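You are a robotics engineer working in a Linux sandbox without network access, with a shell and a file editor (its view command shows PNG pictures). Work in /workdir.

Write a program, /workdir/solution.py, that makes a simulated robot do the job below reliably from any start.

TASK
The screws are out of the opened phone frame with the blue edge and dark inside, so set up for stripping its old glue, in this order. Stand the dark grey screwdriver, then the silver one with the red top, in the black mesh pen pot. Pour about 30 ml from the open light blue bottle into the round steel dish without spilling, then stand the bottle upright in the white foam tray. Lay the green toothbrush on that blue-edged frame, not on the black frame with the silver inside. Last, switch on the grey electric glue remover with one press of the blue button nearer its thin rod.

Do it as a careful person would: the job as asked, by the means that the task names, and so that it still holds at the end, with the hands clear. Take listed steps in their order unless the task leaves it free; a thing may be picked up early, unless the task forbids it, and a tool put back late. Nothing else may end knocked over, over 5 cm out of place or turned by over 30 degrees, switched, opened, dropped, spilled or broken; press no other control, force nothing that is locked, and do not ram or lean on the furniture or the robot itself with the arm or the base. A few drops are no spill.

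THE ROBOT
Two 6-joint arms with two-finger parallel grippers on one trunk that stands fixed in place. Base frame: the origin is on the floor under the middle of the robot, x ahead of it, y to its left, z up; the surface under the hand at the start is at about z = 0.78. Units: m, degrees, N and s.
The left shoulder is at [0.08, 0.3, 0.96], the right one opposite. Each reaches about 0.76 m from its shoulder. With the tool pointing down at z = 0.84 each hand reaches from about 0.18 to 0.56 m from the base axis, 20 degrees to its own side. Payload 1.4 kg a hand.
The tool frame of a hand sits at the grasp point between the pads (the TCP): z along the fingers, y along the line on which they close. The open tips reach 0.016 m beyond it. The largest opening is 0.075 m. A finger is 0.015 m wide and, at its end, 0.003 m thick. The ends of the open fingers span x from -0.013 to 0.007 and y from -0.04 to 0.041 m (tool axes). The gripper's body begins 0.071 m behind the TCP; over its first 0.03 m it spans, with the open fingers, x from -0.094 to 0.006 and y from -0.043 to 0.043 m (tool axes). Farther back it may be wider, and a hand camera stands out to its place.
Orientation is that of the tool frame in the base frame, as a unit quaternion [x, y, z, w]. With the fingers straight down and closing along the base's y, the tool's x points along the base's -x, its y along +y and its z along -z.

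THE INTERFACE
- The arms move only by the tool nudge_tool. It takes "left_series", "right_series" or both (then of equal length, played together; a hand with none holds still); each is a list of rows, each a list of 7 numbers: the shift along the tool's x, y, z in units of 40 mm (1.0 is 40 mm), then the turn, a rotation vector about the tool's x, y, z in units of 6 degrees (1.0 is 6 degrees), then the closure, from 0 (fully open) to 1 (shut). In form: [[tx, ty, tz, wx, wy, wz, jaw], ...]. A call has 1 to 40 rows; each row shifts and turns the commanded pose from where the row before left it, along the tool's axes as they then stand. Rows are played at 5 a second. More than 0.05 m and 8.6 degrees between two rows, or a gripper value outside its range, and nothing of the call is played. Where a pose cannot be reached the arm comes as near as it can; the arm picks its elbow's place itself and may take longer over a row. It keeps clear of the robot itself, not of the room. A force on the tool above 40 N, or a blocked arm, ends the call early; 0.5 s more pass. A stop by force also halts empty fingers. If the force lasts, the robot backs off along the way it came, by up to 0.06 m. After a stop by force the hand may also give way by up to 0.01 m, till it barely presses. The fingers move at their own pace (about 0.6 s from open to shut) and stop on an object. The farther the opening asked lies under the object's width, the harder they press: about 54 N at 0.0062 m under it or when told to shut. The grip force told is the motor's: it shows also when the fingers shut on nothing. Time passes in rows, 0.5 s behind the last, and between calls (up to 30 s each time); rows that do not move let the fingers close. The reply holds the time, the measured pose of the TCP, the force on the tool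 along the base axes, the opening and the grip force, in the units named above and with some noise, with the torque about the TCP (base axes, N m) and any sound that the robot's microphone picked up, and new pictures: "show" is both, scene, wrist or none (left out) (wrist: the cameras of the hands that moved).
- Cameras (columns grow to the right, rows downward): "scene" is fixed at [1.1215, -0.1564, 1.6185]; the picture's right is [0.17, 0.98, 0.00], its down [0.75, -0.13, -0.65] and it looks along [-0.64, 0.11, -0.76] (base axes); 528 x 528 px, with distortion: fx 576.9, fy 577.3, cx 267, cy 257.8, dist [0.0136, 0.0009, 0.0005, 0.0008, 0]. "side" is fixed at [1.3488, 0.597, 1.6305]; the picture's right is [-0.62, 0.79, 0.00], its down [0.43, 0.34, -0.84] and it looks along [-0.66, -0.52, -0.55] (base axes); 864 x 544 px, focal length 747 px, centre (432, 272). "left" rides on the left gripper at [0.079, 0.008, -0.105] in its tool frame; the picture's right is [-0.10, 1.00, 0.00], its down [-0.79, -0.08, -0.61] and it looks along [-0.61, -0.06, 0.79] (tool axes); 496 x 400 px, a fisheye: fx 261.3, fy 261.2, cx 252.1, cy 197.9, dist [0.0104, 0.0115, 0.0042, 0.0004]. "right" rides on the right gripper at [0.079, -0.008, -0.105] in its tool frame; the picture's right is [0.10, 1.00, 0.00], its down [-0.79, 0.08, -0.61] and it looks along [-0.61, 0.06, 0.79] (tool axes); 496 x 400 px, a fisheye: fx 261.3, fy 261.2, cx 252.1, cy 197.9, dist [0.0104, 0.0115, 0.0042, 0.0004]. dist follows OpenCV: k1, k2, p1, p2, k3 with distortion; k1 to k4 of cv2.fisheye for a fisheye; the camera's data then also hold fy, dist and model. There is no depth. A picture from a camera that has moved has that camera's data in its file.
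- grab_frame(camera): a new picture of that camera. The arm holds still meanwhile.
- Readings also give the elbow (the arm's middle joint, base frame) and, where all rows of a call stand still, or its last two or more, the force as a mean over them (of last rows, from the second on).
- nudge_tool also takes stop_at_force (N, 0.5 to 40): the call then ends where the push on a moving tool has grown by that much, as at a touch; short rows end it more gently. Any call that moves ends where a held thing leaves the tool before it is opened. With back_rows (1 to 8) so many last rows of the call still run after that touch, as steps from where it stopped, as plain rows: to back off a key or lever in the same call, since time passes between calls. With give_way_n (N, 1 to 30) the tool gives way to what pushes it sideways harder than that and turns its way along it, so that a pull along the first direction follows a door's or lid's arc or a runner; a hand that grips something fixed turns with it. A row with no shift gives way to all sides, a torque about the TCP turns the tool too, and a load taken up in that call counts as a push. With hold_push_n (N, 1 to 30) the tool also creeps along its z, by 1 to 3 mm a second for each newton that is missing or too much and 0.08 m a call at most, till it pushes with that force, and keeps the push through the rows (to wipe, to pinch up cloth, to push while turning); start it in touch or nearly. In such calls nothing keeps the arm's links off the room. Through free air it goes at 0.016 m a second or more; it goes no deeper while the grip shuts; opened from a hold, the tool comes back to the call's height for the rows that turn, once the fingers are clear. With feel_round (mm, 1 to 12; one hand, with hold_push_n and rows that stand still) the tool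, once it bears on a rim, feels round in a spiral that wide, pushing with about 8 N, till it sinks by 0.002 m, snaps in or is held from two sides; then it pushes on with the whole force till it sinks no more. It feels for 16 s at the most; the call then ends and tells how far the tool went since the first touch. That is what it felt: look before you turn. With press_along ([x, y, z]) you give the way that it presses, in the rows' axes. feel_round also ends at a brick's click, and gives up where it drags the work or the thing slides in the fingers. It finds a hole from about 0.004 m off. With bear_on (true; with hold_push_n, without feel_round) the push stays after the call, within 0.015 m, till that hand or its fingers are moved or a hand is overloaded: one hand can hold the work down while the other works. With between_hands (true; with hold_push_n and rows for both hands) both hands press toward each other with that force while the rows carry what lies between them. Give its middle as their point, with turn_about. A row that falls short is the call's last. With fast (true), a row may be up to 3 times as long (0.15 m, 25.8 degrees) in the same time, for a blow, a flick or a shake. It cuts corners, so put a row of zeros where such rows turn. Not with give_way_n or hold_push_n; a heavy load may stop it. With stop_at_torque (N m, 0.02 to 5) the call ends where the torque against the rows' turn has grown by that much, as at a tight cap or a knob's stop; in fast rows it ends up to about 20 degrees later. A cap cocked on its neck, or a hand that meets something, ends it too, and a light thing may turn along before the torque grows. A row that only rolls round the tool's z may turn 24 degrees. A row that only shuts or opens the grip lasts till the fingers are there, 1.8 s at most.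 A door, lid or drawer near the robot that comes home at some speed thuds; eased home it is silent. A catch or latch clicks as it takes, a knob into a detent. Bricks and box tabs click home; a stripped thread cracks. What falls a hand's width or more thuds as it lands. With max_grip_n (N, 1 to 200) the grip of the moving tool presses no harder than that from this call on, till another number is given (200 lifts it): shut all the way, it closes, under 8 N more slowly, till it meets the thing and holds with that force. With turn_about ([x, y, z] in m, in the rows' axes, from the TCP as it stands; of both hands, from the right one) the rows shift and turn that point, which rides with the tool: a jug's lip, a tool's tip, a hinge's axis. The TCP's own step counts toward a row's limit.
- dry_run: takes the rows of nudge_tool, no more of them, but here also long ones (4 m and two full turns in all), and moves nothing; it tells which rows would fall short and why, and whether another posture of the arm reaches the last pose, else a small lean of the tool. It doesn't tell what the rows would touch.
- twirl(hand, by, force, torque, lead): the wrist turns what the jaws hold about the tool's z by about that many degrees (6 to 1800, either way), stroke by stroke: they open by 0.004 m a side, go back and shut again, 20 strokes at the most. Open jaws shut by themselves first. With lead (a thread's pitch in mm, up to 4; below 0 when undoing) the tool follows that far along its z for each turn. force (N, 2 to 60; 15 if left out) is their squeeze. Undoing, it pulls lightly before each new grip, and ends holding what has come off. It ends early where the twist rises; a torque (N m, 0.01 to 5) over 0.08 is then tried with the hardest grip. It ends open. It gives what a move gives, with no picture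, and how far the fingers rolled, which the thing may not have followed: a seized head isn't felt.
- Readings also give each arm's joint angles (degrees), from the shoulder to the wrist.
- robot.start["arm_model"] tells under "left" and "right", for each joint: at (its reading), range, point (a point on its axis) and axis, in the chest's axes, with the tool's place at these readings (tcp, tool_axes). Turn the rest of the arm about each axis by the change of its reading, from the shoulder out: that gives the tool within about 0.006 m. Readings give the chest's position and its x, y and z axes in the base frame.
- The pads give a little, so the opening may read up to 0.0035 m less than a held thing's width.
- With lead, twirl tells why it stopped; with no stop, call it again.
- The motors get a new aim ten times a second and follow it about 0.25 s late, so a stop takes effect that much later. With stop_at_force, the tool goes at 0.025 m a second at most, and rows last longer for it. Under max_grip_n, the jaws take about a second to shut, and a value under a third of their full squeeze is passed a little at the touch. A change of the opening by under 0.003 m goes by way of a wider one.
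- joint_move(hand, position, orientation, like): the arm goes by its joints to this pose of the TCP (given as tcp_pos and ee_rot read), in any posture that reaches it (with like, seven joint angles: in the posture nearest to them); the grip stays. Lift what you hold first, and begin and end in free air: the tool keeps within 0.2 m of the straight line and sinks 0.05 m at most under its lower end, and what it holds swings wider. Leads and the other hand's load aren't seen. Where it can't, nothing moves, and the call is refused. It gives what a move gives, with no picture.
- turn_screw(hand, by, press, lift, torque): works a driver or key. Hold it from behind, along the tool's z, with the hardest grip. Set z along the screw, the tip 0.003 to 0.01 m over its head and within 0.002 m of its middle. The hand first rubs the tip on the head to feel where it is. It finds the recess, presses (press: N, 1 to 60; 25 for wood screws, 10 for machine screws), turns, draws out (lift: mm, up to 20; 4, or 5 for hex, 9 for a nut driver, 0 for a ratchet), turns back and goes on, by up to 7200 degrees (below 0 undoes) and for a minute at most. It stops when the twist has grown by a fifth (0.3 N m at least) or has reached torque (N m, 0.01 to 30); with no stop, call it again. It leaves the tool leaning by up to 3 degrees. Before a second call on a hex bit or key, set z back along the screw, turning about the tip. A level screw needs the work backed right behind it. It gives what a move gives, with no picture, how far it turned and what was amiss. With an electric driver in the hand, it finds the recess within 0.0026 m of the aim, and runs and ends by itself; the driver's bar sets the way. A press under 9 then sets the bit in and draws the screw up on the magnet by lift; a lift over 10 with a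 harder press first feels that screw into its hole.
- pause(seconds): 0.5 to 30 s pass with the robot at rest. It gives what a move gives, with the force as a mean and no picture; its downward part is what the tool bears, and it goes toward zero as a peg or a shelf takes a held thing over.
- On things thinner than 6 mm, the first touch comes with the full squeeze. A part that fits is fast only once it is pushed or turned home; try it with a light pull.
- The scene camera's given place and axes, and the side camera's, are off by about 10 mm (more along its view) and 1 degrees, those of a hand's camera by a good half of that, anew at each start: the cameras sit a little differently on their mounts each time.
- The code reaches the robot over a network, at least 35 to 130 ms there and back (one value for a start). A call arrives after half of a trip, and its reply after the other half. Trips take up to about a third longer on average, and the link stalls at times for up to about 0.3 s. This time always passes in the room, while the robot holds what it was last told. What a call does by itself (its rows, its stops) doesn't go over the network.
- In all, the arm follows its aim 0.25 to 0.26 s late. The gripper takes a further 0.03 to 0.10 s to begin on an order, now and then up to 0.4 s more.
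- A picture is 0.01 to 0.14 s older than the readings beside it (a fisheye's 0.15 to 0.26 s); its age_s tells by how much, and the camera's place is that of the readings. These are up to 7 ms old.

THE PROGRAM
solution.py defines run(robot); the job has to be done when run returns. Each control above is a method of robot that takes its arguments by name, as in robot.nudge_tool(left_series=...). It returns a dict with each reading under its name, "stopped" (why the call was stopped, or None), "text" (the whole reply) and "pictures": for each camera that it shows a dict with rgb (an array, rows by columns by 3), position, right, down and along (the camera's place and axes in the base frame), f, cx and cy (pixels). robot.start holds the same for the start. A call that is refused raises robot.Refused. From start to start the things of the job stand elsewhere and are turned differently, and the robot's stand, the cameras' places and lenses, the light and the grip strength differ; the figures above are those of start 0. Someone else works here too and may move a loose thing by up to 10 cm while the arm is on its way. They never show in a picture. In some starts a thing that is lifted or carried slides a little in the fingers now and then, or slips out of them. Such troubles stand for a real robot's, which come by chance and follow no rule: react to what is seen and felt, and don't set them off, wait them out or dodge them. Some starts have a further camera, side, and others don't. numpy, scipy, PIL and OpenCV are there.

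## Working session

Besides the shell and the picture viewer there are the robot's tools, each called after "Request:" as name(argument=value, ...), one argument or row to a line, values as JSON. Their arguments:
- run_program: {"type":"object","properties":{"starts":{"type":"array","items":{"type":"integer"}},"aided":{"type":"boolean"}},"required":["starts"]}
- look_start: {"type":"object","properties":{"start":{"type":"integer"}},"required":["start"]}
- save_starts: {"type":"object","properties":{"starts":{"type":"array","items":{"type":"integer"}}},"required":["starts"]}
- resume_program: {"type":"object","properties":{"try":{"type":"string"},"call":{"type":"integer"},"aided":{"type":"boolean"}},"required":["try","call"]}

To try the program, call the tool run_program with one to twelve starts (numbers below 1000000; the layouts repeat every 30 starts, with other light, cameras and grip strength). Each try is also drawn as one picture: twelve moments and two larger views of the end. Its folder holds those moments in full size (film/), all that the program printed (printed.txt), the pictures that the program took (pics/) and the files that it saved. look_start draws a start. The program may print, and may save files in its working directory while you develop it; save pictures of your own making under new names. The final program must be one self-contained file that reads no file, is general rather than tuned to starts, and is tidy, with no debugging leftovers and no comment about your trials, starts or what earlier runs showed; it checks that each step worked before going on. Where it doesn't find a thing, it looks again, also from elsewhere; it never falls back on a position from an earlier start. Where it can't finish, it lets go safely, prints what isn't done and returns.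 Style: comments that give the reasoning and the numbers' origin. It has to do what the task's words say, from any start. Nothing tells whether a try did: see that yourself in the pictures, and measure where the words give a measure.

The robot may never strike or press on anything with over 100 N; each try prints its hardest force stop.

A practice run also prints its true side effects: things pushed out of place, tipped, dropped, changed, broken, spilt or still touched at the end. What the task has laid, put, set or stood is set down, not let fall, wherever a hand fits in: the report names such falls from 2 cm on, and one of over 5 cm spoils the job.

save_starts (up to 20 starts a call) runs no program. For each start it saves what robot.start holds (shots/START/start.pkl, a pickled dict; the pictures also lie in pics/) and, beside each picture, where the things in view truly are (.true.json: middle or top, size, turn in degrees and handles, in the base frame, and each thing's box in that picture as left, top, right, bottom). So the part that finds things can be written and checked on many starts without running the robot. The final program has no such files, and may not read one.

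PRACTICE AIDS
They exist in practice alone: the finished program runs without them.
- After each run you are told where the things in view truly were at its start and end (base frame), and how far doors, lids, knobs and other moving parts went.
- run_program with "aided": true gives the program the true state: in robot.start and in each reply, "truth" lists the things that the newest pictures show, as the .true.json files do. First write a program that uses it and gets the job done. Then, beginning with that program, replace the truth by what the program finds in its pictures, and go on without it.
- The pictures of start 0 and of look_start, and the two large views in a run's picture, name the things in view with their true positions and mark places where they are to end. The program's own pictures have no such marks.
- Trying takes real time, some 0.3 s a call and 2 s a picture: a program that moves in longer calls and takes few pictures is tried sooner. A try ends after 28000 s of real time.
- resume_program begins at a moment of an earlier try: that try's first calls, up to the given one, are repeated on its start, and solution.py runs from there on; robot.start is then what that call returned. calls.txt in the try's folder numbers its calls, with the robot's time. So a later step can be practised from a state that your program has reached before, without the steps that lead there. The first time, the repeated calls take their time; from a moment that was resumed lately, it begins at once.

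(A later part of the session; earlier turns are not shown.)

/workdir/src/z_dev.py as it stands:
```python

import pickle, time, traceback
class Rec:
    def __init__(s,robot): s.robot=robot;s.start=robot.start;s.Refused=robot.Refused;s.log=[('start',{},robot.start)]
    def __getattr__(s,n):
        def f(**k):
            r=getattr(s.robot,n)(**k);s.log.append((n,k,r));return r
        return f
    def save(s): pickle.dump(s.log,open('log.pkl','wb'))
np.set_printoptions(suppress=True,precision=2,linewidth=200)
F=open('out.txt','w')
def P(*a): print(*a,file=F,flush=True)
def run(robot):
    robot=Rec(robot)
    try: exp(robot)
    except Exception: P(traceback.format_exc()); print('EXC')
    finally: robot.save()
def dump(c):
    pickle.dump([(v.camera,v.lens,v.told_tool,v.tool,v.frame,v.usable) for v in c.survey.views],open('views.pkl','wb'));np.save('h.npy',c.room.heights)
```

```bash
cd /workdir; ls; wc -l src/*; cat build.sh
```

```text
__pycache__
ana.py
ana2.py
boxfit.py
build.sh
geo.py
grip.py
gt.pkl
kin.py
mock.py
o0.txt
o1.txt
p.out
pics
probe.npz
rp.py
runs
sfm.py
shots
solution.py
src
start0
t_cal.py
t_close.py
t_col.py
t_dbg.py
t_det.py
t_gt.py
t_kin.py
t_ortho.py
t_ov.py
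t_probe.py
t_probe2.py
t_prof.py
t_rect.py
t_sur.py
t_tip.py
t_tone.py
t_top.py
tab.py
tab2.py
view
  174 src/a_geometry.py
  328 src/b_survey.py
  280 src/c_motion.py
  208 src/d_sight.py
  115 src/e_job.py
   19 src/z_dev.py
   17 src/z_exp.py
   10 src/z_probe.py
 1151 total
#!/bin/bash
cd /workdir
if [ -n "$1" ]; then cat src/[a-y]_*.py src/z_dev.py src/$1.py > solution.py; else cat src/[a-y]_*.py > solution.py; fi
python3 -m py_compile solution.py
```

```bash
cd /workdir; cat src/a_geometry.py src/b_survey.py
```

```text
import itertools

import cv2
import numpy as np
from scipy import ndimage, optimize, sparse
from scipy.sparse.linalg import spsolve
from scipy.spatial.transform import Rotation

BENCH = 0.78        # height of the work surface, from the robot's description
FULL_OPEN = 0.075   # the gripper's largest opening
UP = np.array([0.0, 0.0, 1.0])
SIDES = ("left", "right")


class Setback(Exception):
    """A step did not work out; the message tells why."""


# ---------------------------------------------------------------------------
# Geometry. A pose is a 4 x 4 matrix; most helpers take whole stacks of them.
# ---------------------------------------------------------------------------

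def unit(v):
    v = np.asarray(v, float)
    return v / np.linalg.norm(v, axis=-1, keepdims=True)


def skew(v):
    half = np.zeros(v.shape[:-1] + (3, 3))
    half[..., 1, 0], half[..., 0, 2], half[..., 2, 1] = v[..., 2], v[..., 1], v[..., 0]
    return half - half.swapaxes(-1, -2)


def pose(rotation=np.eye(3), position=np.zeros(3)):
    rotation, position = np.asarray(rotation, float), np.asarray(position, float)
    out = np.zeros(np.broadcast_shapes(rotation.shape[:-2], position.shape[:-1]) + (4, 4))
    out[..., :3, :3], out[..., :3, 3], out[..., 3, 3] = rotation, position, 1
    return out


def shift(x=0.0, y=0.0, z=0.0):
    return pose(position=np.stack(np.broadcast_arrays(x, y, z), -1))


def turn(axis, angle):
    """A turn by `angle` (radians) about the axis "x", "y" or "z", or about a unit vector."""
    k = skew(np.eye(3)["xyz".index(axis)] if isinstance(axis, str) else axis)
    angle = np.asarray(angle, float)[..., None, None]
    return pose(np.eye(3) + np.sin(angle) * k + (1 - np.cos(angle)) * (k @ k))


def twist(six):
    """The pose for a rotation vector followed by a position."""
    return pose(Rotation.from_rotvec(six[:3]).as_matrix(), six[3:])


def rotvec(frame):
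    return Rotation.from_matrix(frame[..., :3, :3]).as_rotvec()


def inverse(frame):
    back = frame[..., :3, :3].swapaxes(-1, -2)
    return pose(back, -(back @ frame[..., :3, 3:])[..., 0])


def apply(frame, points):
    return points @ frame[..., :3, :3].swapaxes(-1, -2) + frame[..., None, :3, 3]


def from_axes(axes, position):
    """The pose with these (rounded) x, y and z axes."""
    u, _, v = np.linalg.svd(np.array(axes, float).T)
    return pose(u @ v, position)


def blend(a, b, part):
    """The pose `part` of the way from a to b, along a straight line and the shortest turn."""
    swing = Rotation.from_rotvec(part * rotvec(inverse(a) @ b)).as_matrix()
    return pose(a[:3, :3] @ swing, a[:3, 3] + part * (b[:3, 3] - a[:3, 3]))


def combinations(*choices):
    """One flat array for each choice; together they list every combination."""
    return [grid.ravel() for grid in np.meshgrid(*choices, indexing="ij")]


DOWN = turn("y", np.pi)   # fingers straight down, closing along y


class Chain:
    """One arm's kinematics in the base frame, from the robot's own arm model."""

    JOINTS = [0, 1, 3, 4, 5, 6]   # the third of the seven listed joints does not exist on this arm

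    def __init__(self, start, side):
        model = start["arm_model"][side]
        chest = from_axes(start["chest axes"], start["chest position"])
        self.at = np.radians(model["at"])[self.JOINTS]
        self.limits = np.radians(model["range"])[self.JOINTS]
        self.points = apply(chest, np.array(model["point"])[self.JOINTS])
        self.axes = unit(np.array(model["axis"])[self.JOINTS]) @ chest[:3, :3].T
        self.home = chest @ from_axes(model["tool_axes"], model["tcp"])
        # The closed-form inverse needs the link sizes. They are read off in a square posture:
        # the arm ahead, the upper arm upright and the hand straight down.
        self.square = np.radians([0, 0, 90, 90, 90, 0])
        points, axes = self.joints(self.square)
        self.tool = self.forward(self.square)
        self.base, self.shoulder = points[0], points[1]
        self.upper, self.fore = points[2] - points[1], points[3] - points[2]
        self.drop = points[3, 2] - points[4, 2]
        self.wrist = apply(inverse(self.tool), np.array([[*points[5, :2], points[4, 2]]]))[0]
        self.signs = np.sign([axes[0, 2], axes[4, 0], axes[5, 2]])

    def links(self, q):
        """How each link is displaced from the model's posture."""
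        out, total = [], np.eye(4)
        for j in range(6):
            step = turn(self.axes[j], q[..., j] - self.at[j])
            step[..., :3, 3] = self.points[j] - step[..., :3, :3] @ self.points[j]
            total = total @ step
            out.append(total)
        return np.stack(out, -3)

    def forward(self, q):
        return self.links(q)[..., 5, :, :] @ self.home

    def joints(self, q):
        """A point on each joint's axis, and the axis."""
        links = self.links(q)
        return (apply(links, self.points[:, None])[..., 0, :],
                (links[..., :3, :3] @ self.axes[..., None])[..., 0])

    def backward(self, tool):
        """Joint angles, elbow up, for a tool pose; NaN where the arm is too short."""
        wrist = apply(tool, self.wrist[None])[..., 0, :] - self.base
        heading = np.arctan2(wrist[..., 1], wrist[..., 0])
        local = turn("z", -heading) @ tool
        pitch = np.arctan2(local[..., 0, 2], local[..., 2, 2]) % (2 * np.pi)
        yaw = np.arcsin(np.clip(local[..., 1, 2], -1, 1))
        rest = turn("x", -yaw) @ turn("y", np.pi - pitch) @ local @ inverse(self.tool)
        roll = np.arctan2(rest[..., 1, 0], rest[..., 0, 0])
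        offset = self.shoulder - self.base
        out = np.hypot(wrist[..., 0], wrist[..., 1]) - offset[0] - self.drop * np.sin(pitch)
        high = wrist[..., 2] - offset[2] - self.drop * np.cos(pitch)
        a, b = np.linalg.norm(self.upper), np.linalg.norm(self.fore)
        with np.errstate(invalid="ignore"):
            bend = np.arccos((out ** 2 + high ** 2 - a * a - b * b) / (2 * a * b))
        lean = np.arctan2(out, high) - np.arctan2(b * np.sin(bend), a + b * np.cos(bend))
        shoulder = lean - np.arctan2(self.upper[0], self.upper[2])
        elbow = lean + bend - np.arctan2(self.fore[0], self.fore[2]) - shoulder
        return self.square + np.stack([heading * self.signs[0], shoulder, elbow,
                                       pitch - np.pi - shoulder - elbow,
                                       yaw * self.signs[1], roll * self.signs[2]], -1)


# ---------------------------------------------------------------------------
# The hand's shape, in the tool frame
# ---------------------------------------------------------------------------

TIP = 0.016   # how far the fingertips reach beyond the TCP
# A finger is a triangular plate with its straight edge on the camera's side. Sections of it,
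# measured in the hand cameras' pictures: z, the x of its slanted edge, its thickness.
FINGER = np.array([[TIP, -0.004, 0.003], [0.004, -0.012, 0.004], [-0.016, -0.026, 0.009],
                   [-0.039, -0.048, 0.017], [-0.052, -0.066, 0.024], [-0.060, -0.094, 0.025]])
FINGER_EDGE = 0.006


def finger_points(opening, sign, count=12):
    """Points on the four long edges of one finger and down the middle of its back."""
    z = np.linspace(TIP, FINGER[-1, 0], count)
    slant, thick = (np.interp(-z, -FINGER[:, 0], FINGER[:, k]) for k in (1, 2))
    edge = np.full(count, FINGER_EDGE)
    lines = [(edge, 0 * z), (slant, 0 * z), (edge, thick), (slant, thick / 2), ((edge + slant) / 2, thick)]
    return np.vstack([np.c_[x, sign * (opening / 2 + y), z] for x, y in lines])


# ---------------------------------------------------------------------------
# Pictures, and the self-calibration that makes all cameras and both arms agree
# ---------------------------------------------------------------------------

ORANGE = np.array([190.0, 126.0, 66.0])   # the bench's colour, to which all pictures are balanced


def colour(darkest, lightest, red, blue):
    """A range of colours: of brightness, and of log(red / green) and log(blue / green)."""
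    low, high = np.array([np.log([darkest + 4, lightest + 4]), red, blue], np.float32).T
    return [((low + high) / 2, (high - low) / 2)]


def likeness(tones, ranges):
    """1 well inside one of these ranges of colours, 0.5 on its border and 0 far outside."""
    away = [np.square(np.square((tones[..., :3] - middle) / half)).sum(-1) for middle, half in ranges]
    return 1 / (1 + np.square(np.min(away, 0)))


# Read off balanced pictures, in which grey looks a little blue.
BARE = colour(35, 330, (0.28, 0.53), (-0.88, -0.38))
GROUND = BARE + colour(35, 130, (0.52, 0.95), (-0.1, 0.36))   # the bench or its dark red work mat
DARK = colour(4, 125, (-0.48, 0.27), (-0.32, 0.45))
BLACK = colour(-2, 62, (-2.0, 0.4), (-0.4, 1.6))
STEEL = colour(50, 450, (-0.42, 0.26), (-0.32, 0.40))
SILVER = colour(75, 450, (-0.38, 0.18), (-0.22, 0.38))
WHITE = colour(135, 400, (-0.32, 0.10), (-0.15, 0.28))
RED = colour(15, 190, (0.58, 2.6), (-0.35, 1.3))
GREEN = colour(70, 330, (-0.70, 0.06), (-0.40, 0.03))
LIGHT_BLUE = colour(40, 260, (-1.5, -0.15), (0.08, 0.62))
BLUE = colour(50, 260, (-1.0, -0.15), (0.24, 0.9))


class View:
    """One picture with its lens and its pose. The survey keeps `frame` corrected."""

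    def __init__(self, camera, picture, tool=None, opening=0.0):
        self.camera, self.lens = camera, picture
        self.told = from_axes([picture[k] for k in ("right", "down", "along")], picture["position"])
        self.frame = self.told
        self.told_tool = self.tool = tool     # the hand's pose, for a hand camera
        self.wobble = np.zeros(6)             # what the arm's error model leaves unexplained
        self.usable = self._usable(opening)
        # Cameras differ in gain and colour cast, so each picture is balanced on the orange bench.
        smooth = cv2.GaussianBlur(picture["rgb"].astype(np.float32), (0, 0), 0.6)
        red, green, blue = np.moveaxis(smooth, -1, 0)
        warm = (red > 70) & (green > 0.45 * red) & (green < 0.82 * red) & (blue < 0.7 * green)
        gain = ORANGE / np.median(smooth[warm], 0) if warm.sum() > 500 else 1
        self.smooth = (smooth * gain).astype(np.float32)
        red, green, blue = np.moveaxis(np.log(self.smooth + 4), -1, 0)
        # Brightness and hue apart, so that shade changes only the first; then where the room is seen.
        self.tones = np.dstack([(red + green + blue) / 3, red - green, blue - green, self.usable])
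        self.bench, self.ground = ((likeness(self.tones, shade) > 0.5) * self.usable for shade in (BARE, GROUND))

    @property
    def eye(self):
        return self.frame[:3, 3]

    def pixels(self, points):
        """Where these points of the base frame lie in the picture."""
        frame = self.frame.astype(points.dtype)
        x, y, z = np.moveaxis((points - frame[:3, 3]) @ frame[:3, :3], -1, 0)
        k = [float(value) for value in self.lens.get("dist", np.zeros(5))]
        if self.lens.get("model") == "fisheye":
            r = np.sqrt(x * x + y * y) + 1e-9
            angle = np.arctan2(r, z)
            a2 = angle * angle
            scale = angle * (1 + a2 * (k[0] + a2 * (k[1] + a2 * (k[2] + a2 * k[3])))) / r
            u, v = x * scale, y * scale
        else:
            x, y = x / np.maximum(z, 0.01), y / np.maximum(z, 0.01)
            r2 = x * x + y * y
            scale = 1 + r2 * (k[0] + r2 * (k[1] + r2 * k[4]))
            u = x * scale + 2 * k[2] * x * y + k[3] * (r2 + 2 * x * x)
            v = y * scale + 2 * k[3] * x * y + k[2] * (r2 + 2 * y * y)
        return np.stack([self.lens["f"] * u + self.lens["cx"],
                         self.lens.get("fy", self.lens["f"]) * v + self.lens["cy"]], -1)

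    def detail(self, points):
        """How much this view counts at a point: its pixels per square millimetre of bench."""
        line = self.eye - points
        return 1e-6 * self.lens["f"] ** 2 * (0.3 + 0.7 * abs(unit(line)[..., 2])) / (line ** 2).sum(-1)

    def sample(self, image, points):
        """The values of a picture-sized array at these points; zero outside the picture."""
        where = self.pixels(points).astype(np.float32)
        where = where.reshape(-1, where.shape[-2], 2)
        values = np.concatenate([cv2.remap(image, where[i:i + 30000], None, cv2.INTER_LINEAR)
                                 for i in range(0, len(where), 30000)])   # OpenCV's size limit
        return values.reshape(points.shape[:-1] + image.shape[2:])

    def _usable(self, opening):
        """1 where the picture shows the room, 0 on its own hand and in the fisheye's dark corners."""
        height, width = self.lens["rgb"].shape[:2]
        usable = np.ones((height, width), np.float32)
        if self.tool is not None:
            parts = [finger_points(opening, sign) for sign in (-1, 1)]
            outlines = [self.pixels(apply(self.tool, part)) for part in parts]
            base = np.vstack(outlines)[:, 1].max() - 0.12 * height   # the body fills the rest below
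            for outline in outlines:
                cv2.fillConvexPoly(usable, cv2.convexHull(outline.astype(np.int32)), 0)
            usable[int(base):] = 0
            rows, columns = np.indices(usable.shape)
            usable[np.hypot(columns - width / 2, rows - height / 2) > 0.57 * width] = 0
            # The camera sits up to some 8 mm off its nominal place, which is about 18 px on the fingers.
            usable = cv2.erode(usable, cv2.getStructuringElement(cv2.MORPH_ELLIPSE, (37, 37)))
        return usable


def plan_grid(xs, ys, z):
    return np.stack(np.broadcast_arrays(xs[:, None], ys[None, :], z), -1)


class Survey:
    """Bundle adjustment of all pictures, with the arms' errors among the unknowns.

    The arms are read 2 to 6 degrees off, but nearly all of that is one fixed offset in each joint.
    Small patches on the bench are matched from picture to picture, and the joint offsets and all
    cameras' mounts are solved for. That brings hands and cameras to agree within 1 to 2 mm.
    """

    # Expected size of each unknown (radians, m), from the robot's description.
    JOINT, HAND_MOUNT, FIXED_MOUNT = [0.05] * 6, [0.008] * 3 + [0.004] * 3, [0.02] * 3 + [0.012] * 3
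    WOBBLE = [0.0025] * 3 + [0.0007] * 3   # play and sag, which the offsets do not explain
    TIPS = np.array([[0.004, -0.0395, TIP], [0.004, 0.0395, TIP]])   # the open fingers' very ends
    HALF = 10                              # a patch has 2 * HALF + 1 cells a side

    def __init__(self, chains):
        self.chains = chains
        self.offsets = {side: np.zeros(6) for side in SIDES}
        self.mounts = {camera: np.zeros(6) for camera in (*SIDES, "scene", "side")}
        self.views = []
        self.marks = np.zeros((0, 3))   # the patches' places
        self.sources = []               # for each: the view that it is cut from, and its ray there
        self.bare = []                  # for each: whether it is a speck on the bare bench
        self.sightings = {}             # (view number, mark number) -> ray in the camera's frame
        self.tips = {}                  # side -> a view of its camera, and the open fingertips' pixels

    def correct(self, side, told):
        """The true pose of a tool that is read at `told`."""
        chain = self.chains[side]
        q = chain.backward(told)
        if np.isnan(q).any():
            return told
        return chain.forward(q + self.offsets[side]) @ inverse(chain.forward(q)) @ told

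    def place(self, view):
        """Set a view's pose from the present calibration."""
        if view.tool is None:
            view.frame = view.told.copy()
        else:
            view.tool = self.correct(view.camera, view.told_tool)
            view.frame = view.tool @ inverse(view.told_tool) @ view.told
        view.frame = view.frame @ twist(self.mounts[view.camera] + view.wobble)
        return view

    def add(self, view):
        """Tie a new picture to the earlier ones and improve the calibration with it."""
        tied = {v for v, _ in self.sightings}
        known = sum(v.camera == view.camera for i, v in enumerate(self.views) if i in tied)
        self.views.append(self.place(view))
        new, old = len(self.views) - 1, len(self.marks)
        if old:
            if known < 4:   # 6 degrees at 0.5 m and a slant are some 8 cm on the bench
                self._match(new, range(old), cell=0.002, reach=40)
                self._solve([30, 15, 8, 4, 2, 2])
            self._match(new, range(old), cell=0.0013, reach=9)
            self._solve([4, 2, 1])
        self._spawn(new)
        for other in range(new):
            self._match(other, range(old, len(self.marks)), cell=0.0013, reach=7)
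        if old:
            self._solve([2, 1, 1])
        return view

    def find_tips(self, views):
        """Find the open fingertips in a hand's pictures; that fixes the camera against its fingers."""
        view = views[0]
        # The fingers are dark in every picture, while the background is bright in at least one.
        brightest = np.max([v.smooth[..., 0] for v in views], 0)
        found = []
        for u, v in view.pixels(apply(view.tool, self.TIPS)).astype(int):
            crop = cv2.resize(brightest[v - 25:v + 35, u - 25:u + 25], None, fx=4, fy=4)
            parts, _ = ndimage.label(crop < (crop.min() + np.percentile(crop, 80)) / 2)
            rows, columns = np.nonzero(parts == np.bincount(parts[-1], minlength=2)[1:].argmax() + 1)
            end = rows < rows.min(initial=0x7fff) + 8
            if not 20 < end.sum() < 300 or rows.min() == 0:   # no slim tip stands out
                return
            found.append([u - 25 + (columns[end].mean() - 1.5) / 4, v - 25 + (rows.min() - 2) / 4])
        self.tips[view.camera] = view, np.array(found)
        self._solve([2, 1, 1])

    def _tip_terms(self):
        """The fingertips' misses and their slopes, as rows of the least-squares problem."""
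        slopes, misses = np.zeros((4 * len(SIDES), 6 * len(self._unknowns()))), np.zeros(4 * len(SIDES))
        for k, side in enumerate(SIDES):
            if side in self.tips:
                view, found = self.tips[side]
                tips = apply(view.frame @ twist(view.wobble) @ inverse(view.frame) @ view.tool, self.TIPS)
                seen = view.pixels(tips)
                misses[4 * k:4 * k + 4] = (seen - found).ravel()
                for i, nudge in enumerate(1e-4 * np.eye(6)):
                    moved = apply(view.frame @ twist(-nudge) @ inverse(view.frame), tips)
                    slopes[4 * k:4 * k + 4, 6 * (2 + k) + i] = (view.pixels(moved) - seen).ravel() / 1e-4
        trust = 2 / (1 + misses ** 2 / 25)   # good to half a pixel, unless something else was found
        return slopes * trust[:, None], misses * trust

    def _patches(self, view, centres, cell, half):
        """Top views round these points; the rectifying makes far-apart viewpoints comparable."""
        steps = cell * np.arange(-half, half + 1)
        patches = view.sample(view.smooth, centres[:, None, None] + plan_grid(steps, steps, 0))
        return [cv2.GaussianBlur(patch, (0, 0), 0.0014 / cell) for patch in patches]

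    @staticmethod
    def _sees(view, points, margin):
        """Whether a square round each point is in plain view, and not too far off or slanted."""
        square = points[:, None] + margin * plan_grid(np.arange(-1, 2), np.arange(-1, 2), 0).reshape(-1, 3)
        line = view.eye - points
        steep = line[:, 2] > 0.42 * np.linalg.norm(line, axis=1)
        return steep & (view.sample(view.usable, square).min(1) > 0.5)

    def _match(self, number, marks, cell, reach):
        view, marks = self.views[number], np.array(marks, int)
        if len(marks):
            marks = marks[self._sees(view, self.marks[marks], 0.012)]
        for m in marks:
            source, ray = self.sources[m]
            self.sightings.pop((number, m), None)
            line = source.frame[:3, :3] @ ray
            centre = source.eye + line * (self.marks[m, 2] - source.eye[2]) / line[2]
            patch = self._patches(source, centre[None], cell, self.HALF)[0]
            window = self._patches(view, self.marks[m][None], cell, self.HALF + reach)[0]
            score = cv2.matchTemplate(window, patch, cv2.TM_CCOEFF_NORMED)
            i, j = np.unravel_index(score.argmax(), score.shape)
            if score[i, j] < 0.8 or min(i, j) == 0 or max(i, j) == 2 * reach:
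                continue
            fine = [(a - c) / (2 * (a + c - 2 * b) - 1e-9)
                    for a, b, c in (score[i - 1:i + 2, j], score[i, j - 1:j + 2])]
            found = self.marks[m] + cell * np.array([i + fine[0] - reach, j + fine[1] - reach, 0])
            self.sightings[number, m] = unit((found - view.eye) @ view.frame[:3, :3])

    def _spawn(self, number):
        """Make new marks from the corners in this view that no mark accounts for yet."""
        view, cell = self.views[number], 0.002
        xs, ys = np.arange(0.05, 0.9, cell), np.arange(-0.85, 0.85, cell)
        grid = plan_grid(xs, ys, BENCH + 0.004)
        top = cv2.GaussianBlur(view.sample(view.smooth, grid), (0, 0), 0.8)
        bench = view.sample(view.bench, grid)
        free = self._sees(view, grid[::2, ::2].reshape(-1, 3), 0.016).reshape(grid[::2, ::2].shape[:2])
        free = cv2.resize(free.astype(np.uint8), bench.shape[::-1], interpolation=cv2.INTER_NEAREST)
        free &= cv2.blur(bench, (61, 61)) > 0.15   # on the bench, not on the floor beside it
        for v, m in self.sightings:
            if v == number:
                x, y, _ = self.marks[m]
                cv2.circle(free, (int((y - ys[0]) / cell), int((x - xs[0]) / cell)), 8, 0, -1)
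        corners = cv2.goodFeaturesToTrack(top.mean(2), 150 if number == 0 else 50, 0.01, 8,
                                          mask=free, blockSize=5)
        for j, i in ([] if corners is None else corners[:, 0].astype(int)):
            ray = unit((grid[i, j] - view.eye) @ view.frame[:3, :3])
            self.sightings[number, len(self.marks)] = ray
            self.marks = np.vstack([self.marks, grid[i, j]])
            self.sources.append((view, ray))
            self.bare.append(bench[max(i - 6, 0):i + 7, max(j - 6, 0):j + 7].mean() > 0.85)

    def _unknowns(self):
        """All calibration vectors, each with its expected size."""
        return ([(self.offsets[side], self.JOINT) for side in SIDES]
                + [(mount, self.HAND_MOUNT if camera in SIDES else self.FIXED_MOUNT)
                   for camera, mount in self.mounts.items()]
                + [(view.wobble, self.WOBBLE if view.camera in SIDES else [1e-6] * 6) for view in self.views])

    def _view_slopes(self):
        """How each view turns and shifts, in the base frame, with each unknown."""
        slopes = sparse.lil_matrix((6 * len(self.views), 6 * len(self._unknowns())))
        for i, view in enumerate(self.views):
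            rows, own = slice(6 * i, 6 * i + 6), np.kron(np.eye(2), view.frame[:3, :3])
            blocks = {2 + list(self.mounts).index(view.camera): own, 2 + len(self.mounts) + i: own}
            if view.camera in SIDES:
                chain = self.chains[view.camera]
                points, axes = chain.joints(np.nan_to_num(chain.backward(view.tool)))
                blocks[SIDES.index(view.camera)] = np.c_[axes, np.cross(axes, view.eye - points)].T
            for k, block in blocks.items():
                slopes[rows, 6 * k:6 * k + 6] = block
        return slopes.tocsr()

    def _solve(self, tolerances):
        """Gauss-Newton steps. Each discounts the sightings that miss by more than its tolerance (px)."""
        vi, mi = np.array(list(self.sightings)).T
        rays = np.array(list(self.sightings.values()))
        across = unit(np.cross(rays, [0, 1, 0]))
        focal = np.array([view.lens["f"] for view in self.views])[vi, None, None]
        across = np.stack([across, np.cross(rays, across)], 1) * focal
        columns = np.c_[6 * vi[:, None] + np.arange(6), 6 * len(self.views) + 3 * mi[:, None] + np.arange(3)]
        where = np.repeat(np.arange(2 * len(vi)), 9), np.repeat(columns, 2, 0).ravel()
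        unknowns, bare = self._unknowns(), np.array(self.bare)
        for tolerance in tolerances:
            frames = np.array([view.frame for view in self.views])[vi]
            line = self.marks[mi] - frames[:, :3, 3]
            far = np.linalg.norm(line, axis=1)[:, None]
            slope = across @ frames[:, :3, :3].swapaxes(1, 2) / far[..., None]
            miss = (slope @ line[..., None])[..., 0]
            slope -= miss[..., None] * (line / far ** 2)[:, None]
            weight = 1 / tolerance / (1 + (miss ** 2).sum(1) / tolerance ** 2)
            entries = np.concatenate([slope @ skew(line), -slope, slope], 2) * weight[:, None, None]
            jacobian = sparse.csr_matrix((entries.ravel(), where),
                                         (2 * len(vi), 6 * len(self.views) + self.marks.size))
            jacobian = jacobian @ sparse.block_diag([self._view_slopes(), sparse.eye(self.marks.size)])
            tip_slopes, tip_misses = self._tip_terms()
            tip_slopes = np.pad(tip_slopes, ((0, 0), (0, self.marks.size)))
            jacobian = sparse.vstack([jacobian, sparse.csr_matrix(tip_slopes)])
            misses = np.r_[(miss * weight[:, None]).ravel(), tip_misses]
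            # Specks lie on the bench itself; other marks mostly on flat things, some higher.
            rise = self.marks[:, 2] - BENCH - np.where(bare, 0.0005, 0.006)
            spread = np.hypot(np.where(bare, 0.002, 0.01), 1.5 * rise)
            stiffness = np.r_[np.concatenate([size for _, size in unknowns]),
                              np.c_[np.full((len(rise), 2), 0.3), spread].ravel()] ** -2
            away = np.r_[np.concatenate([value for value, _ in unknowns]),
                         np.c_[np.zeros((len(rise), 2)), rise].ravel()]
            step = -spsolve((jacobian.T @ jacobian + sparse.diags(stiffness)).tocsc(),
                            jacobian.T @ misses + stiffness * away)
            for k, (value, _) in enumerate(unknowns):
                value += step[6 * k:6 * k + 6]
            self.marks += step[6 * len(unknowns):].reshape(-1, 3)
            for view in self.views:
                self.place(view)
        self.agreeing = np.bincount(vi[np.linalg.norm(miss, axis=1) < 1.5], minlength=len(self.views))
```

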